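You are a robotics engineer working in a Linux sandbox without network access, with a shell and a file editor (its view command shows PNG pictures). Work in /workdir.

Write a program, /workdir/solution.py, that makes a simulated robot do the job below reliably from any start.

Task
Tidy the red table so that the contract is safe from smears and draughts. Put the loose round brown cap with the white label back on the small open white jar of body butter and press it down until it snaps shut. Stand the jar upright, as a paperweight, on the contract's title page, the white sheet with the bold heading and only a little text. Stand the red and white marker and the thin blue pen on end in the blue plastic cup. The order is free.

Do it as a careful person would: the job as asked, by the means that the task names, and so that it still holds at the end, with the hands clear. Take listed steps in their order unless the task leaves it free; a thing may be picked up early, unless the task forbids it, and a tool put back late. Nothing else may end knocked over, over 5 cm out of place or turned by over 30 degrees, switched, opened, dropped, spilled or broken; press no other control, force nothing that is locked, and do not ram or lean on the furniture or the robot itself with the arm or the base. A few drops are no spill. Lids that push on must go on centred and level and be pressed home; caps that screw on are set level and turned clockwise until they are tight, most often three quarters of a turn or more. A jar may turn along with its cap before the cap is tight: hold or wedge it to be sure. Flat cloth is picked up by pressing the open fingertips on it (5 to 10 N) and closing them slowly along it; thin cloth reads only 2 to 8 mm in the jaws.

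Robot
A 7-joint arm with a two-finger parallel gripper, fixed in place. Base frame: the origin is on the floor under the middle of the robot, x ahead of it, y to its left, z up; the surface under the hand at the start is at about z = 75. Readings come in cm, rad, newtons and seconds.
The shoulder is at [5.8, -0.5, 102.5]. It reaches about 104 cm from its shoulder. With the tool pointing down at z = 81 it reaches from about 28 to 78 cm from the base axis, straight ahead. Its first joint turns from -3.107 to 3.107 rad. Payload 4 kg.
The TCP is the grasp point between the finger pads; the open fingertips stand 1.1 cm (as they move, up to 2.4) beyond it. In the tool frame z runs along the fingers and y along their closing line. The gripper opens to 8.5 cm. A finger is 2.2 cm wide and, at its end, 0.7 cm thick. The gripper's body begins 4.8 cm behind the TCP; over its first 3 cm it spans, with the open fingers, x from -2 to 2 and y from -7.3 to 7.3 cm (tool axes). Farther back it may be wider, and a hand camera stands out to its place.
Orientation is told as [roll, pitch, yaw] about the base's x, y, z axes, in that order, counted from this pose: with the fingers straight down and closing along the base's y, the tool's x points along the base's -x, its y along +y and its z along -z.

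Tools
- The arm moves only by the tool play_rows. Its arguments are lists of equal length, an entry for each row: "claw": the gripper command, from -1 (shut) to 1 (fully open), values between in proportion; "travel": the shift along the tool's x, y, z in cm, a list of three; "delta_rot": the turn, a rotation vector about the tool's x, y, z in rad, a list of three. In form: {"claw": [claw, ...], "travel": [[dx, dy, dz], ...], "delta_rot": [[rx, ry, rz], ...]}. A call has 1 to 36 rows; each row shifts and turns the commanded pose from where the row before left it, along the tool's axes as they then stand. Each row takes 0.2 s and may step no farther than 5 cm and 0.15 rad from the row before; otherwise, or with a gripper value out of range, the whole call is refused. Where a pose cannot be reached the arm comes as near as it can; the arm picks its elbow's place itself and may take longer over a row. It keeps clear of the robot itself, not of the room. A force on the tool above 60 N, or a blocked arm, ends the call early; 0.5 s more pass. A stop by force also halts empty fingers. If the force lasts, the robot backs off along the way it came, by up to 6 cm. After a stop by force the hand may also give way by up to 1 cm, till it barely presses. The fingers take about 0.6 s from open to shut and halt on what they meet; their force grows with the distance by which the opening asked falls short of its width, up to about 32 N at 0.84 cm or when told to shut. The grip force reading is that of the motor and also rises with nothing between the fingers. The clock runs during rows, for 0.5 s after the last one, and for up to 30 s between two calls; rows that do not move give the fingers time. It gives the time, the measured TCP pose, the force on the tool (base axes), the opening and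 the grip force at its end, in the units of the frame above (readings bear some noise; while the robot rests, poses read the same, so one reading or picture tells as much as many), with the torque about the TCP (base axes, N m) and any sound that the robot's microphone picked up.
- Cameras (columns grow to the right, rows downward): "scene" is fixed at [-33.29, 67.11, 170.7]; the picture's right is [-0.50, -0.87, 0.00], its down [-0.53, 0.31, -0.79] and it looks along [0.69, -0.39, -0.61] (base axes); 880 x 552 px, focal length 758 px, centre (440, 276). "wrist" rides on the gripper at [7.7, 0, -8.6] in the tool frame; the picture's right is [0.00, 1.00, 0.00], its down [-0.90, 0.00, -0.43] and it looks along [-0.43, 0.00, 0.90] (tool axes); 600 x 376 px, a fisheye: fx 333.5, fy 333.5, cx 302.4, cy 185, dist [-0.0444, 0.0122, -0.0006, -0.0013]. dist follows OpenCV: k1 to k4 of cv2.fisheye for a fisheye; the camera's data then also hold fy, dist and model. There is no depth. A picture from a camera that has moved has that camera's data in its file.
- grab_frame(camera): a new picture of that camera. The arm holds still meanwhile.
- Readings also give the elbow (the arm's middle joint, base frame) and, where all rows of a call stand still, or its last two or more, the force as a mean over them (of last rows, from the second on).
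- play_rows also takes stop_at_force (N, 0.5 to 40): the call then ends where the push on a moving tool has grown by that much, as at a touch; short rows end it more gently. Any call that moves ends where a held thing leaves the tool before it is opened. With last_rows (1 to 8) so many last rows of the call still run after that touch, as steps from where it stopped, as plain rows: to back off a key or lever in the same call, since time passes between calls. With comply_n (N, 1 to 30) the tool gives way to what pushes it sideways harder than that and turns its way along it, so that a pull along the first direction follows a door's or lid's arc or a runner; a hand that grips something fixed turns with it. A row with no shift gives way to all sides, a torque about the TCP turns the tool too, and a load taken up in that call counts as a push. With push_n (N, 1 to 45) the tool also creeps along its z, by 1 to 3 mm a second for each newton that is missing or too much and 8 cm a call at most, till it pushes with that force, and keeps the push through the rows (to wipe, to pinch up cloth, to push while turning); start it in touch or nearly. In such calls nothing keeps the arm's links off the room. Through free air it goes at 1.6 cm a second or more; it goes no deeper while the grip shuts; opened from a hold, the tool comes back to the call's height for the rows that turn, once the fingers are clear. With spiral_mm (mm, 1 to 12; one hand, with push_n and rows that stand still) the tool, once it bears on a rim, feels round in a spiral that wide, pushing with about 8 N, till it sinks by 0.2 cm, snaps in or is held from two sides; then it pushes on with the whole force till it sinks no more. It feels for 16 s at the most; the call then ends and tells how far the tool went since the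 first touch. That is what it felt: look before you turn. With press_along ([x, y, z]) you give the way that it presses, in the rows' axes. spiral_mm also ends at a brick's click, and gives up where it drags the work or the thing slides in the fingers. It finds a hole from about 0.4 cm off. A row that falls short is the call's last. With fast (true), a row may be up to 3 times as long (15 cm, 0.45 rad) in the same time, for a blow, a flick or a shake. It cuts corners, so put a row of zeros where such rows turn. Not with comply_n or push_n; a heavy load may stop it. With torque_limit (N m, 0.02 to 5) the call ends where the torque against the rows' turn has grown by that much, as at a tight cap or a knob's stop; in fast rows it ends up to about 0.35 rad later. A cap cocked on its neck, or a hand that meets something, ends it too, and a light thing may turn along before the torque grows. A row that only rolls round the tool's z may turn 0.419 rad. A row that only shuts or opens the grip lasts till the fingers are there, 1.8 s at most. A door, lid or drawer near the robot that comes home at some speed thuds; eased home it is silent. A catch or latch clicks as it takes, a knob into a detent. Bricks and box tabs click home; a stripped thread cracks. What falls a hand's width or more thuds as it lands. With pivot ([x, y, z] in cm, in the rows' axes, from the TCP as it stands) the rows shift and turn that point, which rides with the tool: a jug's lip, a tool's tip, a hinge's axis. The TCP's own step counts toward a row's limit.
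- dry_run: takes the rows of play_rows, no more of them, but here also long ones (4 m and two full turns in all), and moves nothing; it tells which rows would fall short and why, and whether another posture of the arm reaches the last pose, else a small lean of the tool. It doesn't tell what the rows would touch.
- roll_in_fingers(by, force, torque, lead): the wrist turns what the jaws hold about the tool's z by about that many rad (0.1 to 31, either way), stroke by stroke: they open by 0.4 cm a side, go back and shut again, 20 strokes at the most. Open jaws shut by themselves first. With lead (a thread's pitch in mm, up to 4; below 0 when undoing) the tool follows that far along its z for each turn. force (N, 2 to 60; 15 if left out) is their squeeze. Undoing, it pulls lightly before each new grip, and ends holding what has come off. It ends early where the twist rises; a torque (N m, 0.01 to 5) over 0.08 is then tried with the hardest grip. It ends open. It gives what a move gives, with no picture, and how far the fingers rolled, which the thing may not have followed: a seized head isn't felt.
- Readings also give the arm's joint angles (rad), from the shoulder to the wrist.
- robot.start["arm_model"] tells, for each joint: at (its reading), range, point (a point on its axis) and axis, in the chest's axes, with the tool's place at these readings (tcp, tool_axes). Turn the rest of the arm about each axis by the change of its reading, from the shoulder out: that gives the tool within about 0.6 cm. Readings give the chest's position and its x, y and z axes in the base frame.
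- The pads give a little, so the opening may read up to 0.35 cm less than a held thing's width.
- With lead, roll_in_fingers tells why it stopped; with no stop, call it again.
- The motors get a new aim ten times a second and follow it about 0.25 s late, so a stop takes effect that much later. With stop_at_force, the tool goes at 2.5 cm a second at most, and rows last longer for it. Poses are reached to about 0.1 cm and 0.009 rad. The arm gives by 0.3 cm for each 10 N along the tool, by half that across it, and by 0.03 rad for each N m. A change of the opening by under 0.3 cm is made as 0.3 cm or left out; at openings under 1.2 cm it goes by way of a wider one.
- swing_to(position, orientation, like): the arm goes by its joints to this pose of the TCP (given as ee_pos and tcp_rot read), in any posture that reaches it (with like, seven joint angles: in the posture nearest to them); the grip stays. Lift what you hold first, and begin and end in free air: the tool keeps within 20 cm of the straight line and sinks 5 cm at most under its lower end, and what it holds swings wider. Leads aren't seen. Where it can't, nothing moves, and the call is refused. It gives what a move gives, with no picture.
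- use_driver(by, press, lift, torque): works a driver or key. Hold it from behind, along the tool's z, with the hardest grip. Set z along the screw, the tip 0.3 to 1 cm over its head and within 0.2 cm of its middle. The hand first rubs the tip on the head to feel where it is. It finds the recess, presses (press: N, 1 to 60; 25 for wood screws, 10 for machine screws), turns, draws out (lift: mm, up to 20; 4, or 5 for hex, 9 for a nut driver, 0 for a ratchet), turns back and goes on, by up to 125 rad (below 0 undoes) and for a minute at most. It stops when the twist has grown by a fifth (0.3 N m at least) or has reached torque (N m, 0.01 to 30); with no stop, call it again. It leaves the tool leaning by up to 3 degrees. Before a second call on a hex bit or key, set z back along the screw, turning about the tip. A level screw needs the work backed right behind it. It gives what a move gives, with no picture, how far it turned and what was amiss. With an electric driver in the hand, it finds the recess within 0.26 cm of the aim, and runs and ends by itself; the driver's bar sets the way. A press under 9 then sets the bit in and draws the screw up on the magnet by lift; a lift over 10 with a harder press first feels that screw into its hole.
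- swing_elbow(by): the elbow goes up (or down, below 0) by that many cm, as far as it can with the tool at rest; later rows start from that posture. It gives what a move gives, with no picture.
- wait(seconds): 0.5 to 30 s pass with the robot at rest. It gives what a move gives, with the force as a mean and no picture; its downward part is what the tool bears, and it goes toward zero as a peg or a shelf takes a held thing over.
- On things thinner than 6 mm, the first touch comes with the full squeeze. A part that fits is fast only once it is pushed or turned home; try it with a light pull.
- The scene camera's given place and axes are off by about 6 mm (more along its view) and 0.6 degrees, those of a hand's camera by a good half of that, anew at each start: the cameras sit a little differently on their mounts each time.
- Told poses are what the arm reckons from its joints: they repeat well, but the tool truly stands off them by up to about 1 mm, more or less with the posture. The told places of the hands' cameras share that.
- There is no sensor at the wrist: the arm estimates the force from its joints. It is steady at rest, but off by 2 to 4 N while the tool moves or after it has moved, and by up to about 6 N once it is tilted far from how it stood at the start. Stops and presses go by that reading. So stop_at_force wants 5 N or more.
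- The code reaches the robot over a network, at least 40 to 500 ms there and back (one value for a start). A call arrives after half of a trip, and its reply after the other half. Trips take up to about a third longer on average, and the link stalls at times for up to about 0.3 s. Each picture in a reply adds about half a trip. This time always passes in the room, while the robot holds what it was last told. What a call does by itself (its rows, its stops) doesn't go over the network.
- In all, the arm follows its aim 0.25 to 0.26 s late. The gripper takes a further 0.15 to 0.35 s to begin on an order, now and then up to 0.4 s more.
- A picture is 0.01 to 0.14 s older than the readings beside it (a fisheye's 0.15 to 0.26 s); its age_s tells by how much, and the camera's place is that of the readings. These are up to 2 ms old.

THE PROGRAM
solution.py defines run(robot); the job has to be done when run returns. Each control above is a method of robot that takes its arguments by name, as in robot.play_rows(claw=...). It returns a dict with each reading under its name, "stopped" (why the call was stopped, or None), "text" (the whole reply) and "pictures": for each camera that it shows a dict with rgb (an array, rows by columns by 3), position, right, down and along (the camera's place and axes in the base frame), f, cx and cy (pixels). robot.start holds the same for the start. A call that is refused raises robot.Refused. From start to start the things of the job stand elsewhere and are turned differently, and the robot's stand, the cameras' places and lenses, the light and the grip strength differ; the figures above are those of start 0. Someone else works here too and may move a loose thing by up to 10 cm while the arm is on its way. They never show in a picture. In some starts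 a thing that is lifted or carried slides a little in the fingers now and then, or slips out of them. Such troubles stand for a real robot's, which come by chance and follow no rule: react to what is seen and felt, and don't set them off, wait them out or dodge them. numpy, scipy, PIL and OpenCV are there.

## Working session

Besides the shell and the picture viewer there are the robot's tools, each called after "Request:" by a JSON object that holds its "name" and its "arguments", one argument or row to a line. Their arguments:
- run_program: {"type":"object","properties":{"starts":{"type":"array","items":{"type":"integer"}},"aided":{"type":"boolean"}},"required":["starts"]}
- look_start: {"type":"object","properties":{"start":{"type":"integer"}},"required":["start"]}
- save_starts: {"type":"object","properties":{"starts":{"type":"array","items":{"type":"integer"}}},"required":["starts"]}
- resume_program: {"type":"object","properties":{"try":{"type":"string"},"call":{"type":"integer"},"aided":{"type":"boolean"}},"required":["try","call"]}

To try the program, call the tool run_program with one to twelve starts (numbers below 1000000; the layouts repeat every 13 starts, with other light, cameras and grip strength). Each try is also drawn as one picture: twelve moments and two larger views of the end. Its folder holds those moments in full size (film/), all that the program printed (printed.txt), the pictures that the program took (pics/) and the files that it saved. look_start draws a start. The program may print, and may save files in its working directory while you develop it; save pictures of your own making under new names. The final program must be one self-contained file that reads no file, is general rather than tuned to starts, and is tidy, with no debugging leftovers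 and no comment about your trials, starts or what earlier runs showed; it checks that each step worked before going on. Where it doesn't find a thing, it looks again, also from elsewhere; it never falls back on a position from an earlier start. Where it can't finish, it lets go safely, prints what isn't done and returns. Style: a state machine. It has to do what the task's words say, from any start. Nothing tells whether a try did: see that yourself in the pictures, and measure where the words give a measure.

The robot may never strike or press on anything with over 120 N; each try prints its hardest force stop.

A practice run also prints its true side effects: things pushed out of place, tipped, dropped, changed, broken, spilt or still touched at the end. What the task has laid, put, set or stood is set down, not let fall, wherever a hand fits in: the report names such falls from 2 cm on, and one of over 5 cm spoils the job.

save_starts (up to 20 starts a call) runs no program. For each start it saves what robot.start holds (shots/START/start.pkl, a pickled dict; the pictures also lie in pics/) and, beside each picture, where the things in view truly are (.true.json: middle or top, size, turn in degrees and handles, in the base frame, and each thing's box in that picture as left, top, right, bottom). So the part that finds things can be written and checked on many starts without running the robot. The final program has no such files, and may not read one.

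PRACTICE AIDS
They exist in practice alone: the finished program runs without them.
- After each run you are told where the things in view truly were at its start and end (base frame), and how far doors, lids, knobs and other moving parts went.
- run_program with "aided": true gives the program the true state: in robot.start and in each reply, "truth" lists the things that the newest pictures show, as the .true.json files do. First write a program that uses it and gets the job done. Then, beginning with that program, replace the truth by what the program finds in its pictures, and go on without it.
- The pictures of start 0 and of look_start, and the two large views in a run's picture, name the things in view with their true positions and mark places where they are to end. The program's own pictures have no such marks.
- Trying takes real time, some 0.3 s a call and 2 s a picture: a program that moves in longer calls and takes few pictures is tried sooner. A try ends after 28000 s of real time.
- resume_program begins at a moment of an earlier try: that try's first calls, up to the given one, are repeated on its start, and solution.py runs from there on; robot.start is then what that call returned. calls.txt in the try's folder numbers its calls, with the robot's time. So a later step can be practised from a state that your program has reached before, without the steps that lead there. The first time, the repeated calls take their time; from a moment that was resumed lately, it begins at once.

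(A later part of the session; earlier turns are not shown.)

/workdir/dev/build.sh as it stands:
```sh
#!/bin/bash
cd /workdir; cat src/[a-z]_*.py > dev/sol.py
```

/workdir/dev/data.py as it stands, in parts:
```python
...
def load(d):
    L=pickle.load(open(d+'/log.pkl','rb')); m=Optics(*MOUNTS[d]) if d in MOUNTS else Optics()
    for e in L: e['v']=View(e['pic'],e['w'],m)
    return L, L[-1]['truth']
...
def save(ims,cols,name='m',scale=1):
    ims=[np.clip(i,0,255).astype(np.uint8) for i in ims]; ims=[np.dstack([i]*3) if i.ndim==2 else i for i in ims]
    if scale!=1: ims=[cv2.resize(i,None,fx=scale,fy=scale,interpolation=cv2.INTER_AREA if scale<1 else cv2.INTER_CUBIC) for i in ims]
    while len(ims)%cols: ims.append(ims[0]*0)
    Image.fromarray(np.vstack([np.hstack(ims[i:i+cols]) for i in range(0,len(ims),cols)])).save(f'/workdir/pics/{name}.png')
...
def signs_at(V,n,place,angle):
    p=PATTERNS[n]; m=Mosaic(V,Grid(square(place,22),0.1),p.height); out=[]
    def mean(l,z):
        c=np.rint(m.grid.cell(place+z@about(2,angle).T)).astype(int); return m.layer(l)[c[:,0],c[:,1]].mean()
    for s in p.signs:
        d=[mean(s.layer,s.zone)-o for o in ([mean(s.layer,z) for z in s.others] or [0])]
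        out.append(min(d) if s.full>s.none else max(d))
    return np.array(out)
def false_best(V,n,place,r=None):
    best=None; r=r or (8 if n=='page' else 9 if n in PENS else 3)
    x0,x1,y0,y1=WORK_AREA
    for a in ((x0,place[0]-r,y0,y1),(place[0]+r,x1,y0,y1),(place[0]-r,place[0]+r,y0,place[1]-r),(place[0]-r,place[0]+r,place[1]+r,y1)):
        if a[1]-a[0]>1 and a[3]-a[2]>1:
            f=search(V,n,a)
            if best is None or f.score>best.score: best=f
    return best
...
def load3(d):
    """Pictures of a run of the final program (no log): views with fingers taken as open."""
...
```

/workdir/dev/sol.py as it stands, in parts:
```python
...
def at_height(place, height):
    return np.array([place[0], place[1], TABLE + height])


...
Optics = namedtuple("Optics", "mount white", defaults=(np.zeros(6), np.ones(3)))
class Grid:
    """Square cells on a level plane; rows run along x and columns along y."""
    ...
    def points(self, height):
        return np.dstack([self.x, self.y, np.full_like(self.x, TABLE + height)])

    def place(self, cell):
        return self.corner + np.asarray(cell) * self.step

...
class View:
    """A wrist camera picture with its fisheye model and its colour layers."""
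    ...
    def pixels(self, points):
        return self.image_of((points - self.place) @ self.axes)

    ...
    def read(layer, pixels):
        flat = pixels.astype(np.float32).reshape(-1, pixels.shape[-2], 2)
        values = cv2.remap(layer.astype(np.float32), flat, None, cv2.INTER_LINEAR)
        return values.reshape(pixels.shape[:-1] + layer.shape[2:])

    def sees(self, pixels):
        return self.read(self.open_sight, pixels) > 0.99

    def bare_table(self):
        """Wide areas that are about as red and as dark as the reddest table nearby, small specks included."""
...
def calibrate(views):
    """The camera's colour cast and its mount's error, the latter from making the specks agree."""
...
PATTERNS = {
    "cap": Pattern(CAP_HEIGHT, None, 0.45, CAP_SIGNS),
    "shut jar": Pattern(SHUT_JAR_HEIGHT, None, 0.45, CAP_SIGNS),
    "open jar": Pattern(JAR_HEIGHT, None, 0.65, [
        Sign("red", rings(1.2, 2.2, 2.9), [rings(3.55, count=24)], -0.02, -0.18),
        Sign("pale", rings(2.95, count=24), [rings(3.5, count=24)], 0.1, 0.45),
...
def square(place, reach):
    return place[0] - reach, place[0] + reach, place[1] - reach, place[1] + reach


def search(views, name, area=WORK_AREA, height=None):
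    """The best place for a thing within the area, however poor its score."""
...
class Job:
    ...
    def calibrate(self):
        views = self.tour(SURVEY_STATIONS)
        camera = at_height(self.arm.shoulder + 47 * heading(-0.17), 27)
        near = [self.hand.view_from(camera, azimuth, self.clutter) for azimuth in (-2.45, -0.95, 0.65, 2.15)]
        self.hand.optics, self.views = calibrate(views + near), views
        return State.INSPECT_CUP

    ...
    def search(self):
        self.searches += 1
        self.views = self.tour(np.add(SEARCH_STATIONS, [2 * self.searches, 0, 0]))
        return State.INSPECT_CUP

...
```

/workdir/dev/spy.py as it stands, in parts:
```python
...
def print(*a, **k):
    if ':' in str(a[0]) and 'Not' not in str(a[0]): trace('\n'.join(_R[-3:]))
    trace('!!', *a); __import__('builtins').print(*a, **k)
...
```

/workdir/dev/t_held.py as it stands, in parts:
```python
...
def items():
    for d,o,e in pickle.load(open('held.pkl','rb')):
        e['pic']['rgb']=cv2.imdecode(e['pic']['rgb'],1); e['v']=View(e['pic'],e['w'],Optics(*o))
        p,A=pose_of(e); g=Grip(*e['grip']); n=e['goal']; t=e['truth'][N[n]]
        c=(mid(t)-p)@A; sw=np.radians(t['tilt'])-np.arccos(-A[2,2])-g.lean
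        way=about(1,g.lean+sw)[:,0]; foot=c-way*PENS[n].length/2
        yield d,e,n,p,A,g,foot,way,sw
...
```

```bash
cd /workdir/dev; ls ../runs | tr '\n' ' '; echo; cat t_find.py | head -60; grep -n "WORK_AREA" ../src/a_head.py; ls ../shots | tr '\n' ' '
```

```text
002_start13 003_start13 004_start1 004_start10 004_start11 004_start12 004_start2 004_start3 004_start4 004_start5 004_start6 004_start7 004_start8 004_start9 005_start11 006_start13 007_start0 007_start13 007_start26 007_start39 009_start105 010_start104 010_start105 011_start106 011_start107 011_start108 011_start109 011_start110 011_start111 011_start112 011_start113 011_start114 011_start115 011_start116 012_start0 013_start1 013_start12 013_start2 013_start3 014_start1 014_start12 014_start2 014_start4 015_start2 016_start2 017_start1 017_start11 017_start12 017_start2 017_start4 017_start9 018_start11 019_start11 020_start11 021_start11 022_start11 023_start11 024_start10 024_start11 024_start2 024_start5 024_start6 024_start7 024_start8 025_start130 025_start131 025_start132 025_start133 025_start134 025_start135 025_start136 025_start137 025_start138 025_start139 025_start140 025_start142 026_start0 026_start1 026_start2 026_start3 026_start4 026_start5 026_start6 026_start7 027_start142 027_start143 027_start144 027_start145 027_start146 027_start147 027_start148 027_start149 028_start150 028_start151 028_start152 028_start153 028_start154 028_start155 028_start156 028_start157 028_start158 028_start159 028_start160 028_start161 029_start159 030_start159 031_start159 032_start162 032_start163 032_start164 032_start165 032_start166 032_start167 032_start168 032_start169 032_start170 032_start171 032_start172 032_start173 
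from data import *
S={}
only=sys.argv[1:] or list(N)
for d in RUNS+OLD:
    L,T=load(d); T={t['name']:t for t in T} if isinstance(T,list) else T
    for n,tn in N.items():
        if n not in only: continue
        c=at_height(T[tn]['centre'],0); a=np.radians(T[tn].get('yaw',118))
        for k,V in (('survey',tagged(L,'survey')),('close',tagged(L,tn))):
            if k=='survey' and d in OLD or k=='close' and n=='page': continue
            f=search(V,n,square(c,1.5)); g=false_best(V,n,c)
            S.setdefault((n,k),[]).append(np.r_[f.score,gap_between(f.place,c),abs(np.degrees(wrap(f.angle-a))) if PATTERNS[n].angle_step else 0,g.score,signs_at(V,n,f.place,f.angle)])
            if g.score>.55 and len(only)<3: print('false',d[-4:],n,k,g.place[:2],round(g.score,2),signs_at(V,n,g.place,g.angle))
            if f.score<.6: print('weak',d[-4:],n,k,S[n,k][-1])
for k,v in S.items(): print(k,'\n  min',np.min(v,0),'\n  max',np.max(v,0))
27:WORK_AREA = (20.0, 104.0, -66.0, 84.0)
0 1 10 11 12 13 14 15 16 17 18 19 2 3 4 5 6 7 8 9 
```

```bash
cd /workdir; cat src/d_clutter.py; cat src/a_head.py
```

```text
# ---------------------------------------------------------------------------------- obstacles

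FLOOR_PLAN = Grid(WORK_AREA, 0.6)
TALLEST = 12.0                      # how high loose things on the table are taken to reach


def distance_from(place):
    return np.hypot(FLOOR_PLAN.x - place[0], FLOOR_PLAN.y - place[1])


def posts_of(name, found):
    """A known thing as upright cylinders: rows of x, y, radius, lowest and highest height."""
    if name not in PENS:
        radius = {"open jar": JAR_RADIUS, "cup": CUP_RADIUS}.get(name, CAP_RADIUS)
        return np.array([(*found.place[:2], radius, -1.0, PATTERNS[name].height)])
    size = PENS[name]
    if isinstance(found, Standing):
        end, way = found.foot, found.way
    else:
        way = heading(found.angle)
        end = found.place + size.radius * UP - way * size.length / 2
    spots = end + np.outer(np.linspace(size.radius, size.length - size.radius, 14), way) - TABLE * UP
    return np.array([(x, y, size.radius, z - size.radius, z + size.radius) for x, y, z in spots])


def on_page(page, points, margin=0.0):
    local = np.abs((points - page.place) @ about(2, page.angle))
    return (local[..., 0] < PAGE_LENGTH / 2 + margin) & (local[..., 1] < PAGE_WIDTH / 2 + margin)


def table_edge(views):
    """The x at which the table begins."""
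    redness = np.median(Mosaic(views, FLOOR_PLAN, 0).layer("red"), axis=1)[:len(FLOOR_PLAN.x) // 2]
    return FLOOR_PLAN.x[np.argmax(redness[2:] - redness[:-2]) + 1, 0]


def carve(views, page, posts, table):
    """How high unknown things may stand: whatever a view sees bare table or the page through is free."""
    bare = [(view.bare_table() * view.open_sight).astype(np.float32) for view in views]

    def free(height):
        points, seen_through = FLOOR_PLAN.points(height), False
        for view, mask in zip(views, bare):
            pixels = view.pixels(points)
            seen_through = seen_through | (view.read(mask, pixels) > 0.5)
            if page:
                seen_through |= on_page(page, view.onto(pixels, 0), 2.5) & view.sees(pixels)
        return seen_through

    levels = np.arange(1.0, TALLEST + 0.5)
    filled = np.array([~free(level - 0.5) for level in levels])
    borne = np.cumsum(filled, axis=0) > 0.6 * levels[:, None, None]
    heights = ((filled & borne) * levels[:, None, None]).max(0)
    heights[~table] = 0
    for x, y, radius, *_ in itertools.chain(*posts.values()):
        heights[distance_from((x, y)) < radius + 0.9] = 0
    return ndimage.grey_opening(heights, 3)


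class Clutter:
    """What the hand has to keep clear of: a map of heights, and the known things as cylinders."""

    def __init__(self, heights, posts, edge, ground):
        """`edge` is the x at which the table begins, and `ground` marks the cells where a thing may be laid."""
        self.heights, self.posts, self.edge, self.ground = heights, posts, edge, ground
        solid = heights[..., None] > np.arange(TALLEST + 4) + 0.01
        spacing = (FLOOR_PLAN.step, FLOOR_PLAN.step, 1.0)
        self.field = np.where(solid, 0.4 - ndimage.distance_transform_edt(solid, spacing),
                              ndimage.distance_transform_edt(~solid, spacing) - 0.4)

    @classmethod
    def unseen(cls):
        return cls(np.full(FLOOR_PLAN.x.shape, TALLEST), {}, WORK_AREA[0], np.zeros(FLOOR_PLAN.x.shape, bool))

    @classmethod
    def seen_in(cls, views, things):
        posts = {name: posts_of(name, found) for name, found in things.items() if name != "page"}
        page, edge = things.get("page"), table_edge(views)
        table = FLOOR_PLAN.x > edge
        ground = table & ~on_page(page, FLOOR_PLAN.points(0), 2.5) if page else table
        return cls(carve(views, page, posts, table), posts, edge, ground)

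    def but(self, *names):
        """The same without these known things."""
        other = copy.copy(self)
        other.posts = {name: posts for name, posts in self.posts.items() if name not in names}
        return other

    def distance(self, points):
        height = points[..., 2] - TABLE
        cells = np.concatenate([FLOOR_PLAN.cell(points), height[..., None]], -1)
        nearest = ndimage.map_coordinates(self.field, np.moveaxis(cells, -1, 0), order=1, mode="nearest")
        nearest += np.maximum(height - (self.field.shape[2] - 1), 0)
        for x, y, radius, low, high in itertools.chain(*self.posts.values()):
            out = np.hypot(points[..., 0] - x, points[..., 1] - y) - radius
            over = np.maximum(height - high, low - height)
            nearest = np.minimum(nearest, np.where((out > 0) & (over > 0), np.hypot(out, over), np.maximum(out, over)))
        return nearest

    def gaps(self, place, axes, balls, table=False):
        """The gap between each of the balls, carried to these poses, and the clutter."""
        centres = place[..., None, :] + balls[:, :3] @ axes.swapaxes(-1, -2)
        distance = self.distance(centres)
        return (np.minimum(distance, centres[..., 2] - TABLE) if table else distance) - balls[:, 3]

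    def crowding(self, place, axes, balls):
        gaps = self.gaps(place, axes, balls)
        return ((1.6 - gaps).clip(0) ** 2 + 12 * (0.7 - gaps).clip(0) ** 2).sum(-1)
"""Tidy the red table: cap the jar, stand it on the title page, stand both pens in the cup.

The program is a state machine.  It surveys the table with the wrist camera, picks the next
thing that is not done, does it, and surveys again, so that every step is checked by sight.
Lengths are in cm, angles in rad and places in the base frame unless a name says otherwise.
"""
import copy
import itertools
from collections import Counter, namedtuple
from enum import Enum, auto

import cv2
import numpy as np
from scipy import ndimage
from scipy.optimize import least_squares
from scipy.sparse import coo_matrix
from scipy.sparse.csgraph import dijkstra
from scipy.spatial import cKDTree
from scipy.spatial.transform import Rotation

TABLE = 75.0
UP = np.array([0.0, 0.0, 1.0])
POINTING_DOWN = np.diag([-1.0, 1.0, -1.0])
CAMERA_IN_TOOL = np.array([7.7, 0.0, -8.6])
CAMERA_LEAN = 0.44                  # the tool's lean at which the wrist camera looks straight down
FULL_OPEN = 8.53
WORK_AREA = (20.0, 104.0, -66.0, 84.0)

CAP_RADIUS, CAP_HEIGHT, LABEL_RADIUS = 3.6, 0.92, 2.2
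JAR_RADIUS, JAR_HEIGHT, SHUT_JAR_HEIGHT = 3.2, 4.9, 5.3
CUP_RADIUS, CUP_HEIGHT, CUP_FLOOR = 3.6, 7.5, 0.9
CUP_MOUTH, CUP_FLOOR_RADIUS = 3.3, 2.55
PAGE_WIDTH, PAGE_LENGTH = 21.0, 29.7
PenSize = namedtuple("PenSize", "length radius band")   # band: its white or blue part, from the cap's end
PENS = {"marker": PenSize(13.6, 0.9, (4.8, 12.75)), "pen": PenSize(15.5, 0.42, (0.0, 15.5))}


class Trouble(Exception):
    """A step did not go as it should."""


# ---------------------------------------------------------------------------------- geometry

def unit(v):
    v = np.asarray(v, float)
    return v / np.linalg.norm(v, axis=-1, keepdims=True)


def turn(rotvec):
    return Rotation.from_rotvec(rotvec).as_matrix()


def rotvec_of(matrix):
    return Rotation.from_matrix(matrix).as_rotvec()


def turn_between(a, b):
    return float(np.linalg.norm(rotvec_of(a.T @ b)))


def about(axis, angle):
    """Rotation matrices about the base's x (0), y (1) or z (2)."""
    angle = np.asarray(angle, float)
    i, j = (axis + 1) % 3, (axis + 2) % 3
    m = np.zeros(angle.shape + (3, 3))
    m[..., axis, axis] = 1.0
    m[..., i, i] = m[..., j, j] = np.cos(angle)
    m[..., j, i], m[..., i, j] = np.sin(angle), -np.sin(angle)
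    return m


def apply(matrix, v):
    return np.einsum("...ij,...j->...i", matrix, v)


def heading(azimuth):
    return np.stack([np.cos(azimuth), np.sin(azimuth), np.zeros_like(azimuth, float)], -1)


def azimuth_of(v):
    return np.arctan2(v[..., 1], v[..., 0])


def wrap(angle):
    return (angle + np.pi) % (2 * np.pi) - np.pi


def tool_axes(azimuth, lean=0.0):
    """The tool with its camera toward `azimuth` and its fingers leaning that way by `lean`."""
    return about(2, np.add(azimuth, np.pi)) @ about(1, lean) @ POINTING_DOWN


def combinations(*choices):
    return [column.ravel() for column in np.meshgrid(*choices, indexing="ij")]


def at_height(place, height):
    return np.array([place[0], place[1], TABLE + height])


def gap_between(a, b):
    return float(np.hypot(a[0] - b[0], a[1] - b[1]))


def circle(centre, radius, count=48):
    return centre + radius * heading(np.arange(count) * 2 * np.pi / count)


def finger_reach(opening):
    """How far the fingertips stand beyond the TCP."""
    return np.interp(opening, [0, 2, 4, 6.4, 7.2, 8.5], [2.4, 2.4, 2.25, 1.83, 1.56, 1.08])


def finger_balls(opening):
    """The fingers and their links as balls: rows of x, y, z, radius in the tool frame."""
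    half, tip = opening / 2, finger_reach(opening)
    pads = [(x, half + 0.55, tip - z, 0.65) for x in (-0.5, 0.5) for z in (0.65, 1.6, 2.6, 3.6)]
    joint = np.array([half + 2.5, tip - 4.9])
    knuckle = np.array([5.4 + 0.12 * opening, -6.6 - 0.025 * opening ** 2])
    links = [(x, *(joint + (knuckle - joint) * s), 1.0) for x in (-0.6, 0.6) for s in (0, 0.33, 0.67, 1)]
    inner = [(x, half + 1.0, tip - 4.6, 0.95) for x in (-1.0, 1.0)]
    side = np.array(pads + links + inner)
    return np.vstack([side, side * [1, -1, 1, 1]])


def hand_balls(opening):
    """The whole hand with its cameras and the wrist as balls."""
    body = [(0, -2, -7, 2.4), (0, 2, -7, 2.4), (8.2, 0, -9.8, 1.9), (5, 0, -11.3, 1.2),
            (-4.3, 0, -9.5, 1.8), (-4.3, 0, -11, 1.8)]
    body += [(5.7, y, -15.2, 2.2) for y in (-3, 0, 3)]
    body += [(0, 0, z, 4.2) for z in (-12.5, -16, -20, -24, -28, -31)]
    return np.vstack([finger_balls(opening), body])


class Arm:
    """Closed-form kinematics of the shoulder-elbow-wrist arm, for judging and choosing postures."""

    SWIVELS = np.radians([0, 15, -15, 30, -30, 45, -45])

    def __init__(self, start):
        model = start["arm_model"]
        points = np.array(model["point"]) + start["chest position"]
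        tcp = np.array(model["tcp"]) + start["chest position"]
        self.shoulder = np.array([points[0][0], points[0][1], points[1][2]])
        self.upper, self.fore, self.hand = np.linalg.norm(np.diff([*points[1::2], tcp], axis=0), axis=1)
        self.limits = np.array(model["range"])

    def azimuth(self, place):
        return azimuth_of(np.asarray(place) - self.shoulder)

    def pose(self, q):
        q = np.moveaxis(q, -1, 0)
        upper = about(2, q[0]) @ about(1, q[1])
        fore = upper @ about(2, -q[2]) @ about(1, q[3])
        axes = fore @ about(2, -q[4]) @ about(1, q[5]) @ about(2, np.pi - q[6])
        return self.shoulder + self.upper * upper[..., 2] + self.fore * fore[..., 2] + self.hand * axes[..., 2], axes

    def joints(self, place, axes, swivel):
        """Joint angles with the elbow up and swung aside by `swivel`, and their room to the limits."""
        line = place - self.hand * axes[..., 2] - self.shoulder
        span = np.linalg.norm(line, axis=-1)
        along = line / span[..., None]
        side = unit(np.cross(UP, along))
        lift = np.cos(swivel) * np.cross(along, side) + np.sin(swivel) * side
        spread = np.clip((self.upper ** 2 + span ** 2 - self.fore ** 2) / (2 * self.upper * span), -1, 1)
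        upper = spread[..., None] * along + np.sqrt(1 - spread ** 2)[..., None] * lift
        forward = np.sign((upper[..., :2] * along[..., :2]).sum(-1))
        q1 = azimuth_of(upper * forward[..., None])
        q2 = forward * np.arccos(upper[..., 2])
        frame = about(2, q1) @ about(1, q2)
        fore = apply(frame.swapaxes(-1, -2), unit(line - self.upper * upper))
        q3, q4 = -azimuth_of(fore), np.arccos(np.clip(fore[..., 2], -1, 1))
        frame = frame @ about(2, -q3) @ about(1, q4)
        wrist = frame.swapaxes(-1, -2) @ axes @ np.diag([-1.0, -1.0, 1.0])
        bend = np.where(wrist[..., 0, 2] < 0, -1.0, 1.0)
        q5 = -np.arctan2(bend * wrist[..., 1, 2], bend * wrist[..., 0, 2])
        q6 = bend * np.arccos(np.clip(wrist[..., 2, 2], -1, 1))
        q7 = -np.arctan2(bend * wrist[..., 2, 1], -bend * wrist[..., 2, 0])
        q = np.stack([q1, q2, q3, q4, q5, q6, q7], -1)
        room = np.minimum(q - self.limits[:, 0], self.limits[:, 1] - q)
        room[..., 3] = np.minimum(room[..., 3], (self.upper + self.fore - 0.3 - span) / 8)
        return q, room.min(-1)

    def choices(self, place, axes):
        """Postures for several swivels, and their merit: the room to the limits, less a bit for swivel."""
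        postures, rooms = zip(*(self.joints(place, axes, swivel) for swivel in self.SWIVELS))
        return postures, [np.minimum(room, 0.5) - 0.15 * abs(swivel) for room, swivel in zip(rooms, self.SWIVELS)]

    def posture(self, place, axes):
        postures, merits = self.choices(place, axes)
        return postures[int(np.argmax(merits))]

    def room(self, place, axes):
        """Room to the joint limits, 0.5 at most; below zero the pose is out of reach."""
        return np.max(self.choices(place, axes)[1], axis=0)

    def drawn_in(self, place, axes):
        """The place, brought toward the shoulder as far as the arm's length asks for."""
        line = place - self.hand * axes[:, 2] - self.shoulder
        most = np.sqrt((self.upper + self.fore - 1.5) ** 2 - line[2] ** 2)
        return place - heading(azimuth_of(line)) * max(0.0, np.hypot(*line[:2]) - most)
```

```bash
cd /workdir/dev; python3 - <<'EOF'
import json
j=json.load(open(__import__('glob').glob('/workdir/shots/10/pics/*scene*.true.json')[0]))
t=j if isinstance(j,list) else j.get('things',j)
for x in t:
    if 'roll' not in x['name']: print({k:v for k,v in x.items() if k!='box'})
EOF
cat > t_sat.py <<'EOF'
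from data import *
import re
TR={}
for k in range(13):
    j=json.load(open(glob.glob(f'/workdir/shots/{k}/pics/*scene*.true.json')[0])); t=j if isinstance(j,list) else j.get('things',j)
    TR[k]={x['name']:x for x in t}
def first_runs():
    seen={}
    for d in sorted(glob.glob('/workdir/runs/0*_start*')):
        r,s=re.match(r'(\d+)_start(\d+)',os.path.basename(d)).groups()
        if int(r)>=17 and int(s) not in seen and len(glob.glob(d+'/pics/*_wrist.png'))>15: seen[int(s)]=d
    return seen
if __name__=='__main__':
    OPT={}
    for s,d in first_runs().items():
        P=load3(d)[:16]
        hs=[round(j['position'][2]-75) for n,j in P]
        if hs[1:9]!=[47]*8: print(s,'skip',hs); continue
        V=[View(j,8.5,Optics()) for n,j in P[1:13]]
        OPT[s]=(d,tuple(calibrate(V)))
    pickle.dump(OPT,open('opt.pkl','wb')); print(len(OPT))
EOF
time python3 t_sat.py
```

```text
{'name': 'body butter jar', 'centre': [34.8, 22.4, 77.5], 'size': [6.4, 6.4, 4.9], 'yaw': -60.0, 'tilt': 0, 'foot_top_z': [75.0, 79.9]}
{'name': 'title contract sheet', 'centre': [55.2, 58.5, 75.1], 'corners': [[57.5, 76.5, 75.1], [39.0, 66.7, 75.0], [52.9, 40.5, 75.1], [71.4, 50.3, 75.1]], 'top_z': 75.3, 'own_corners': [[52.9, 40.5, 75.1], [71.4, 50.3, 75.1], [57.5, 76.5, 75.1], [39.0, 66.7, 75.0]], 'lies_open': 1.0}
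{'name': 'marker pen', 'centre': [61.5, 10.3, 75.9], 'size': [13.5, 2.0, 1.8], 'yaw': 167.0, 'tilt': 0, 'foot_top_z': [75.0, 76.8]}
{'name': 'pen', 'centre': [45.8, -31.5, 75.4], 'size': [15.5, 1.2, 1.0], 'yaw': -113.0, 'tilt': 23, 'foot_top_z': [74.7, 76.1]}
{'name': 'mirror', 'centre': [40.8, 41.8, 76.1], 'size': [13.6, 23.0, 2.2], 'yaw': 22.0, 'tilt': 0, 'foot_top_z': [75.0, 77.2]}
{'name': 'plastic cup', 'centre': [55.8, 19.5, 78.8], 'size': [7.2, 7.0, 7.5], 'yaw': 155.0, 'tilt': 0, 'foot_top_z': [75.0, 82.5]}
56
real	3m59.320s
user	3m16.813s
sys	0m5.680s
```

```bash
cd /workdir/dev; cat > t_sat2.py <<'EOF'
from t_sat import *
OPT=pickle.load(open('opt.pkl','rb'))
R={}
for s,(d,o) in sorted(OPT.items()):
    P=load3(d)[1:9]; V=[View(j,8.5,Optics(*o)) for n,j in P]
    T=TR[s%13]; c=at_height(T['marker pen']['centre'],0)
    f=search(V,'marker',square(c,1.5)); g=false_best(V,'marker',c)
    reds=np.concatenate([v.layers['red'][v.bare_table()>0][::7] for v in V])
    R[s]=(f,g,signs_at(V,'marker',f.place,f.angle),signs_at(V,'marker',g.place,g.angle),np.percentile(reds,[50,90,98]))
    print(s,s%13,'%.2f'%f.score,R[s][2],R[s][4],'| %.2f'%g.score,g.place[:2].round(),R[s][3] if g.score>0.5 else '',flush=True)
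pickle.dump(R,open('sat.pkl','wb'))
EOF
time python3 t_sat2.py
```

```text
0 0 0.95 [ 0.83  0.14  0.1   0.53  0.67  0.01 -0.02  0.04] [0.3  0.39 0.41] | 0.36 [ 67. -13.] 
1 1 1.15 [ 1.45  0.26  0.2   0.7   1.11  0.02 -0.04  0.05] [0.35 0.42 0.45] | 0.58 [54. 53.] [ 0.94  0.09  0.    0.47  0.09  0.04 -0.05  0.14]
2 2 1.06 [ 1.05  0.19  0.14  0.61  1.04  0.03 -0.05  0.06] [0.34 0.41 0.44] | 0.55 [54. 47.] [ 0.74  0.08 -0.    0.46  0.06  0.05 -0.06  0.13]
3 3 1.06 [ 1.08  0.19  0.2   0.59  0.61  0.01 -0.02  0.05] [0.34 0.41 0.44] | 0.56 [51. 45.] [ 0.84  0.09 -0.    0.47  0.05  0.05 -0.06  0.13]
4 4 1.06 [ 0.88  0.18  0.2   0.57  0.86  0.01 -0.02  0.02] [0.29 0.38 0.41] | 0.00 [ 19. -67.] 
5 5 1.12 [ 1.11  0.18  0.23  0.63  0.94  0.02 -0.03  0.02] [0.32 0.4  0.43] | 0.77 [84. -6.] [ 0.52  0.18  0.1   0.63 -0.06  0.08 -0.08  0.02]
6 6 1.11 [ 1.02  0.24  0.19  0.6   0.88  0.01 -0.02  0.03] [0.32 0.39 0.42] | 0.66 [54. -3.] [ 0.87  0.08  0.    0.49  0.04  0.07 -0.12  0.03]
7 7 1.10 [ 1.06  0.2   0.18  0.63  0.97  0.01 -0.02  0.03] [0.32 0.4  0.43] | 0.51 [45. 45.] [ 0.66  0.08  0.    0.44 -0.01  0.06 -0.06  0.1 ]
8 8 1.04 [ 1.03  0.14  0.2   0.56  0.73  0.01 -0.02  0.04] [0.34 0.41 0.43] | 0.55 [57. 35.] [ 0.88  0.08 -0.    0.48  0.07  0.11 -0.13  0.12]
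9 9 1.09 [ 1.06  0.23  0.14  0.62  1.03  0.02 -0.03  0.05] [0.32 0.4  0.43] | 0.41 [51. 50.] 
10 10 0.93 [ 0.86  0.11  0.11  0.51  0.9   0.02 -0.03  0.01] [0.33 0.4  0.43] | 0.42 [39. 35.] 
11 11 1.17 [ 1.2   0.26  0.26  0.66  1.04  0.02 -0.02 -0.01] [0.33 0.39 0.42] | 0.64 [54. 53.] [ 0.91  0.11  0.    0.48  0.09  0.04 -0.04  0.12]
12 12 0.97 [ 0.81  0.17  0.1   0.55  0.62  0.02 -0.04  0.04] [0.31 0.39 0.42] | 0.41 [46. 37.] 
130 0 1.06 [ 0.98  0.19  0.15  0.59  0.77  0.01 -0.01  0.03] [0.33 0.4  0.43] | 0.50 [51. 50.] 
131 1 1.15 [ 1.27  0.26  0.19  0.67  1.04  0.01 -0.01  0.01] [0.32 0.39 0.42] | 0.61 [55. 52.] [ 0.81  0.11  0.    0.5   0.08  0.02 -0.03  0.12]
132 2 1.04 [ 0.86  0.19  0.12  0.57  0.88  0.02 -0.04  0.03] [0.3  0.38 0.41] | 0.52 [55. 44.] [ 0.65  0.1   0.    0.44  0.03  0.05 -0.06  0.1 ]
133 3 1.07 [ 1.04  0.21  0.17  0.59  0.61  0.   -0.01  0.02] [0.32 0.4  0.42] | 0.58 [50. 46.] [ 0.8   0.1   0.    0.47  0.09  0.03 -0.03  0.13]
134 4 1.12 [ 1.02  0.22  0.27  0.61  0.97  0.01 -0.02  0.02] [0.31 0.39 0.41] | 0.46 [50. 57.] 
135 5 1.15 [ 1.14  0.22  0.26  0.65  1.    0.02 -0.03  0.01] [0.32 0.39 0.42] | 0.80 [84. -6.] [ 0.54  0.2   0.1   0.63 -0.02  0.06 -0.06  0.01]
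136 6 1.05 [ 0.9   0.2   0.16  0.56  0.73  0.02 -0.03  0.03] [0.3  0.38 0.41] | 0.54 [54. -4.] [ 0.7   0.09 -0.    0.47 -0.1   0.1  -0.14  0.03]
137 7 1.10 [ 1.06  0.21  0.19  0.62  0.95  0.02 -0.03  0.03] [0.31 0.39 0.42] | 0.52 [72. -2.] [ 0.5   0.06  0.04  0.5  -0.    0.09 -0.09  0.02]
138 8 0.99 [ 0.94  0.14  0.13  0.55  0.65  0.01 -0.02  0.04] [0.33 0.4  0.43] | 0.52 [57. 35.] [ 0.78  0.07  0.    0.46  0.06  0.12 -0.13  0.11]
139 9 1.05 [ 1.04  0.18  0.11  0.59  1.    0.02 -0.04  0.06] [0.32 0.41 0.43] | 0.28 [57. 34.] 
140 10 0.81 [ 0.86  0.12  0.08  0.44  0.54  0.04 -0.04 -0.01] [0.29 0.38 0.41] | 0.00 [ 19. -67.] 
142 12 1.03 [ 0.99  0.17  0.14  0.59  0.78  0.03 -0.04  0.07] [0.34 0.42 0.45] | 0.51 [46. 49.] [ 1.    0.1   0.    0.43 -0.09  0.03 -0.03  0.11]
143 0 1.01 [ 0.96  0.17  0.13  0.56  0.7   0.01 -0.02  0.05] [0.32 0.4  0.43] | 0.45 [ 68. -13.] 
144 1 1.10 [ 1.17  0.22  0.14  0.63  0.95  0.01 -0.03  0.04] [0.3  0.39 0.41] | 0.35 [57. 47.] 
145 2 1.05 [ 0.89  0.17  0.14  0.57  0.97  0.02 -0.03  0.04] [0.31 0.4  0.43] | 0.49 [55. 45.] 
146 3 1.02 [ 0.96  0.17  0.16  0.55  0.52  0.   -0.01  0.02] [0.3  0.39 0.41] | 0.48 [50. 44.] 
147 4 1.12 [ 1.01  0.23  0.24  0.6   0.94 -0.   -0.01  0.01] [0.3  0.38 0.4 ] | 0.41 [50. 56.] 
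148 5 1.10 [ 0.98  0.2   0.22  0.59  0.87  0.01 -0.02  0.01] [0.28 0.37 0.4 ] | 0.71 [84. -6.] [ 0.54  0.11  0.09  0.57 -0.07  0.05 -0.05  0.  ]
149 6 1.07 [ 0.98  0.2   0.17  0.57  0.8   0.02 -0.03  0.05] [0.32 0.4  0.42] | 0.55 [54. -4.] [ 0.82  0.08 -0.    0.48 -0.09  0.09 -0.14  0.05]
150 7 1.07 [ 0.96  0.2   0.15  0.58  0.8   0.01 -0.01  0.01] [0.28 0.37 0.41] | 0.50 [72. -2.] 
151 8 0.96 [ 0.97  0.11  0.15  0.55  0.63  0.02 -0.03  0.05] [0.33 0.42 0.44] | 0.49 [57. 35.] 
152 9 1.12 [ 1.15  0.26  0.16  0.65  1.06  0.01 -0.03  0.04] [0.33 0.4  0.43] | 0.57 [50. 50.] [ 0.79  0.09  0.    0.48 -0.04  0.04 -0.05  0.12]
153 10 0.88 [ 0.73  0.12  0.13  0.48  0.71  0.02 -0.02 -0.  ] [0.3  0.38 0.41] | 0.33 [38. 37.] 
154 11 1.14 [ 1.06  0.23  0.25  0.63  1.    0.02 -0.03  0.01] [0.31 0.38 0.41] | 0.56 [55. 52.] [ 0.78  0.09  0.    0.47  0.07  0.04 -0.04  0.12]
155 12 1.04 [ 1.    0.19  0.12  0.6   0.73  0.01 -0.02  0.04] [0.34 0.41 0.44] | 0.52 [46. 48.] [ 0.91  0.12 -0.    0.45 -0.21  0.06 -0.06  0.09]
156 0 1.03 [ 1.03  0.16  0.13  0.59  0.79  0.01 -0.03  0.06] [0.35 0.43 0.46] | 0.50 [50. 51.] 
157 1 1.16 [ 1.3   0.26  0.22  0.67  1.06  0.02 -0.03  0.03] [0.33 0.39 0.42] | 0.60 [55. 52.] [ 0.94  0.08  0.    0.49  0.08  0.04 -0.04  0.13]
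158 2 1.10 [ 1.08  0.21  0.17  0.62  1.03  0.03 -0.05  0.06] [0.33 0.41 0.44] | 0.57 [55. 45.] [ 0.81  0.09  0.    0.47  0.04  0.05 -0.06  0.12]
159 3 1.04 [ 0.96  0.19  0.17  0.58  0.53 -0.   -0.01  0.01] [0.32 0.4  0.42] | 0.61 [50. 45.] [ 0.86  0.1  -0.    0.47  0.06  0.05 -0.05  0.1 ]
160 4 1.15 [ 1.24  0.24  0.27  0.66  1.13  0.01 -0.03  0.04] [0.35 0.41 0.44] | 0.54 [50. 57.] [ 0.74  0.09  0.    0.47  0.08  0.04 -0.05  0.13]
161 5 1.14 [ 1.08  0.23  0.25  0.61  0.98  0.01 -0.01 -0.01] [0.3  0.39 0.41] | 0.78 [84. -6.] [ 0.55  0.19  0.11  0.6  -0.09  0.03 -0.03 -0.01]
162 6 1.02 [ 0.92  0.18  0.13  0.55  0.81  0.02 -0.03  0.04] [0.31 0.4  0.42] | 0.55 [54. -4.] [ 0.72  0.08  0.    0.47 -0.1   0.09 -0.14  0.04]
163 7 1.04 [ 1.08  0.17  0.15  0.6   0.95  0.02 -0.04  0.07] [0.32 0.41 0.44] | 0.44 [72. -2.] 
164 8 0.99 [ 0.94  0.13  0.14  0.54  0.64  0.   -0.02  0.02] [0.31 0.39 0.42] | 0.56 [57. 35.] [ 0.81  0.09  0.    0.47  0.04  0.11 -0.12  0.11]
165 9 1.09 [ 1.01  0.24  0.15  0.6   0.98  0.01 -0.02  0.03] [0.3  0.38 0.4 ] | 0.41 [57. 35.] 
166 10 0.78 [ 0.65  0.1   0.15  0.44  0.64  0.02 -0.02  0.  ] [0.28 0.36 0.39] | 0.00 [ 19. -67.] 
167 11 1.14 [ 1.11  0.22  0.23  0.63  0.98  0.01 -0.02  0.01] [0.32 0.39 0.42] | 0.56 [55. 52.] [ 0.71  0.09  0.    0.47  0.07  0.03 -0.03  0.12]
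168 12 0.95 [ 0.85  0.16  0.08  0.55  0.68  0.01 -0.02  0.04] [0.32 0.4  0.43] | 0.40 [45. 38.] 
169 0 0.98 [ 0.89  0.15  0.1   0.54  0.73 -0.01 -0.01  0.05] [0.31 0.39 0.42] | 0.49 [ 68. -12.] 
170 1 1.08 [ 1.02  0.2   0.16  0.61  0.89  0.01 -0.02  0.03] [0.28 0.38 0.42] | 0.00 [ 19. -67.] 
171 2 1.07 [ 1.07  0.19  0.14  0.61  1.07  0.02 -0.04  0.07] [0.34 0.42 0.44] | 0.64 [103.  19.] [ 1.26  0.1   0.14  0.42  0.28  0.01 -0.02  0.07]
172 3 1.07 [ 1.    0.2   0.18  0.59  0.58  0.   -0.01  0.02] [0.33 0.4  0.43] | 0.61 [51. 45.] [ 0.84  0.11  0.    0.49  0.02  0.05 -0.05  0.12]
173 4 1.04 [ 0.93  0.16  0.2   0.57  0.92  0.01 -0.02  0.05] [0.3  0.39 0.42] | 0.00 [ 19. -67.] 
real	5m25.072s
user	4m51.460s
sys	0m5.696s
```

```bash
cd /workdir/dev; cat > t_v.py <<'EOF'
from t_sat import *
OPT=pickle.load(open('opt.pkl','rb'))
ims=[]
def crop(v,p,r=11):
    g=Grid(square(p,r),0.11); px=v.pixels(g.points(0.9)); im=v.read(v.rgb,px)*v.sees(px)[...,None]
    return im[::-1,::-1][:200,:200]
for s,p,idx in ((166,[61.5,10.3,75],[2,3,4,5,8,9]),(166,[61.5,10.3,75],[13,14,15,43,45,49]),(135,[84,-6,75],[2,3,4,5,6,8]),(171,[103,19,75],[2,3,4,5,6,8])):
    d,o=OPT[s]; P=load3(d)
    for i in idx: ims.append(crop(View(P[i][1],8.5,Optics(*o)),np.array(p,float)))
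save(ims,6)
EOF
python3 t_v.py; cat t_stand.py | head -30
```

```text
from data import *
import sys
F={'marker':[],'pen':[]}; T={'marker':[],'pen':[]}
for d,o,E in pickle.load(open('cups.pkl','rb')):
    V=[]
    for e in E:
        e['pic']['rgb']=cv2.imdecode(e['pic']['rgb'],1); V.append(View(e['pic'],e['w'],Optics(*o)))
    cup=find(V,'cup',square(V[0].place,22)); t=E[-1]['truth']
    for n in PENS:
        s=search_standing(V,n,cup); c=mid(t[N[n]])
        if c[2]>80:
            err=np.linalg.norm(s.foot+s.way*PENS[n].length/2-c); T[n].append(s.score)
            if err>0.8 or s.score<0.85: print(d,E[0]['n'],n,'%.2f'%s.score,'err %.1f'%err,'lean %.0f'%np.degrees(np.arccos(s.way[2])),90-t[N[n]]['tilt'])
        else:
            F[n].append(s.score)
            if s.score>0.45: print('FALSE',d,E[0]['n'],n,'%.2f'%s.score)
for n in PENS: print(n,'true',np.sort(T[n])[:6],len(T[n]),'false',np.sort(F[n])[-6:],len(F[n]))
```

View /workdir/pics/m.png

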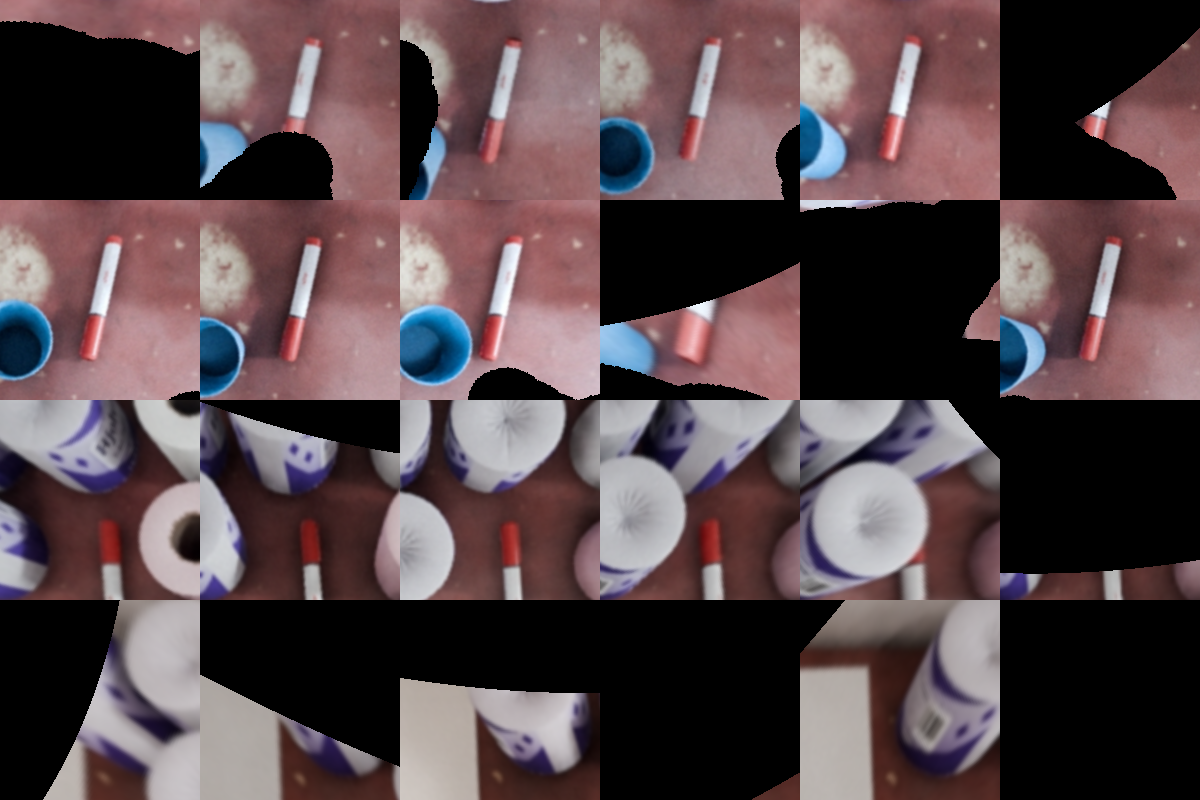

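```bash
cd /workdir/dev; cat > t_marg.py <<'EOF'
from t_sat import *
from multiprocessing import Pool
cv2.setNumThreads(1)
OPT=pickle.load(open('opt.pkl','rb'))
def groups(P):
    out=[];k=0
    while k<len(P)-7:
        hs=np.array([j['position'][2]-75 for n,j in P[k:k+8]])
        if np.allclose(hs,47,atol=1.5) or np.allclose(hs,[36,36,36,36,38,36,34,36],atol=1.2): out.append(P[k:k+8]);k+=8
        else:k+=1
    return out
S=list(PATTERNS['marker'].signs); S[3]=S[3]._replace(none=0.30,full=0.54); PATTERNS['marker']=PATTERNS['marker']._replace(signs=S)
def job(s):
    d,o=OPT[s]; G=groups(load3(d)); R=[]
    for k,g in enumerate(G):
        if k not in (0,len(G)-1) and s!=166: continue
        V=[View(j,8.5,Optics(*o)) for n,j in g]
        for n in (PATTERNS if s!=166 or k==0 else ['marker']):
            f=search(V,n); R.append((s,k,len(G),n,f,signs_at(V,n,f.place,f.angle)))
            if k==0 and n=='marker':
                f=false_best(V,n,f.place); R.append((s,k,len(G),'marker false',f,signs_at(V,n,f.place,f.angle)))
    return R
if __name__=='__main__':
    with Pool(2) as p: R=sum(p.map(job,sorted(OPT),chunksize=1),[])
    pickle.dump(R,open('marg.pkl','wb'))
EOF
time OMP_NUM_THREADS=1 OPENBLAS_NUM_THREADS=1 python3 t_marg.py 2>&1 | tail -5
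```

```text
Still running in the background as job /tmp/bash_jobs.1000/8b9c9309a813 (pid 7698).
```

```bash
cd /workdir/dev; cat /tmp/bash_jobs.1000/8b9c9309a813/std*; cat > t_marg2.py <<'EOF'
from t_sat import *
R=pickle.load(open('marg.pkl','rb'))
def show(t,rows,low):
    rows=sorted(rows,key=lambda r:r[4].score*(1 if low else -1))
    print(t,len(rows),' '.join('%d:%.2f'%(r[0],r[4].score) for r in rows[:9]))
    for r in rows[:2]: print('      ',r[4].place[:2].round(),r[5])
for n in list(PATTERNS)+['marker false']:
    a=[r for r in R if r[3]==n and r[1]==0]; b=[r for r in R if r[3]==n and r[1]==r[2]-1 and r[2]>3]
    print('==',n,PATTERNS[n.split(' f')[0]].sure)
    if n=='marker false': show('first F',a,False); continue
    show('first',a,n!='shut jar'); show('last ',b,n in('page','cup','shut jar'))
print([(r[1],round(r[4].score,2)) for r in R if r[0]==166 and r[3]=='marker'])
EOF
python3 t_marg2.py
```

```text
real	10m21.694s
user	19m7.194s
sys	0m21.774s
== cap 0.45
first 56 150:0.62 148:0.75 7:0.75 163:0.77 137:0.78 136:0.81 168:0.81 161:0.82 5:0.82
       [42. -6.] [ 0.36 -0.05  0.07]
       [42. -1.] [ 0.41 -0.08  0.07]
last  54 142:0.20 3:0.20 2:0.11 144:0.10 10:0.05 158:0.03 1:0.00 4:0.00 5:0.00
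       [ 99. -31.] [ 0.21 -0.02  0.01]
       [ 94. -45.] [ 0.44 -0.02  0.  ]
== shut jar 0.45
first 56 156:0.34 3:0.28 10:0.26 151:0.24 142:0.23 160:0.22 139:0.22 143:0.18 5:0.18
       [ 86. -35.] [ 0.51 -0.03  0.02]
       [ 86. -41.] [ 0.51 -0.02  0.02]
last  54 153:0.79 150:0.82 140:0.82 4:0.83 148:0.88 3:0.90 161:0.92 147:0.93 136:0.94
       [56. 59.] [ 0.49 -0.07  0.08]
       [55. 48.] [ 0.51 -0.07  0.08]
== open jar 0.65
first 56 168:0.74 12:0.79 4:0.84 155:0.86 173:0.88 142:0.89 146:0.90 147:0.91 150:0.91
       [32.  3.] [-0.07  0.34  0.02  0.06  0.02]
       [32.  3.] [-0.08  0.39  0.03  0.06  0.02]
last  54 169:0.70 132:0.64 2:0.64 171:0.63 163:0.62 145:0.55 1:0.55 158:0.52 142:0.51
       [ 92. -33.] [-0.08  0.32  0.01  0.04 -0.02]
       [25. 30.] [-0.04 -0.05  0.    0.04  0.02]
== cup 0.6
first 56 150:0.84 167:0.84 154:0.84 162:0.87 11:0.87 164:0.88 149:0.88 136:0.89 132:0.90
       [76. 19.] [0.53 0.38]
       [86. 24.] [0.48 0.42]
last  54 164:0.47 154:0.47 151:0.47 167:0.50 138:0.51 8:0.53 162:0.57 149:0.60 11:0.60
       [70. 31.] [0.33 0.27]
       [86. 24.] [0.3  0.29]
== marker 0.8
first 56 166:0.89 140:0.90 153:0.92 10:0.95 0:0.96 168:0.96 151:0.97 12:0.98 169:0.98
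       [62. 10.] [ 0.82  0.13  0.09  0.43  0.6   0.02 -0.03 -0.01]
       [62. 11.] [ 0.86  0.12  0.09  0.44  0.56  0.03 -0.04 -0.01]
last  55 3:1.07 171:0.87 166:0.86 2:0.85 158:0.83 132:0.81 1:0.80 170:0.80 145:0.79
       [61. -6.] [ 1.11  0.19  0.24  0.6   0.63  0.01 -0.02  0.05]
       [103.  19.] [ 1.21  0.12  0.19  0.41  0.29  0.02 -0.02  0.07]
== pen 0.55
first 56 150:0.83 132:0.83 165:0.85 171:0.86 2:0.87 9:0.88 164:0.89 139:0.89 163:0.90
       [ 35. -29.] [0.3  0.33 0.59 0.33 0.29]
       [ 56. -42.] [0.3  0.38 0.56 0.38 0.25]
last  54 10:1.01 3:1.00 11:0.65 164:0.45 154:0.45 12:0.41 138:0.40 140:0.39 145:0.39
       [ 46. -31.] [0.66 0.67 0.73 0.52 0.08]
       [ 54. -40.] [0.54 0.56 0.65 0.49 0.24]
== page 0.75
first 56 140:1.00 148:1.01 4:1.02 161:1.02 136:1.04 0:1.04 150:1.04 166:1.05 146:1.06
       [56. 58.] [-0.25  0.64 -0.01  0.01 -0.04 -0.05]
       [56. 54.] [-0.26  0.67 -0.02  0.02 -0.04 -0.04]
last  54 173:1.08 148:1.08 153:1.09 168:1.09 170:1.10 147:1.10 151:1.10 134:1.10 144:1.10
       [61. 58.] [-0.3   0.71 -0.   -0.   -0.06 -0.06]
       [56. 53.] [-0.27  0.64 -0.01  0.01 -0.06 -0.06]
== marker false 0.8
first F 56 171:0.88 158:0.84 132:0.84 1:0.82 2:0.82 135:0.80 145:0.79 170:0.79 161:0.78
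       [103.  19.] [ 1.26  0.12  0.24  0.41  0.31  0.01 -0.02  0.07]
       [103.  19.] [ 1.08  0.09  0.13  0.36  0.29  0.   -0.01  0.05]
[(0, 0.89), (1, 0.88), (2, 0.86), (3, 0.83), (4, 0.83), (5, 0.83), (6, 0.86)]
```

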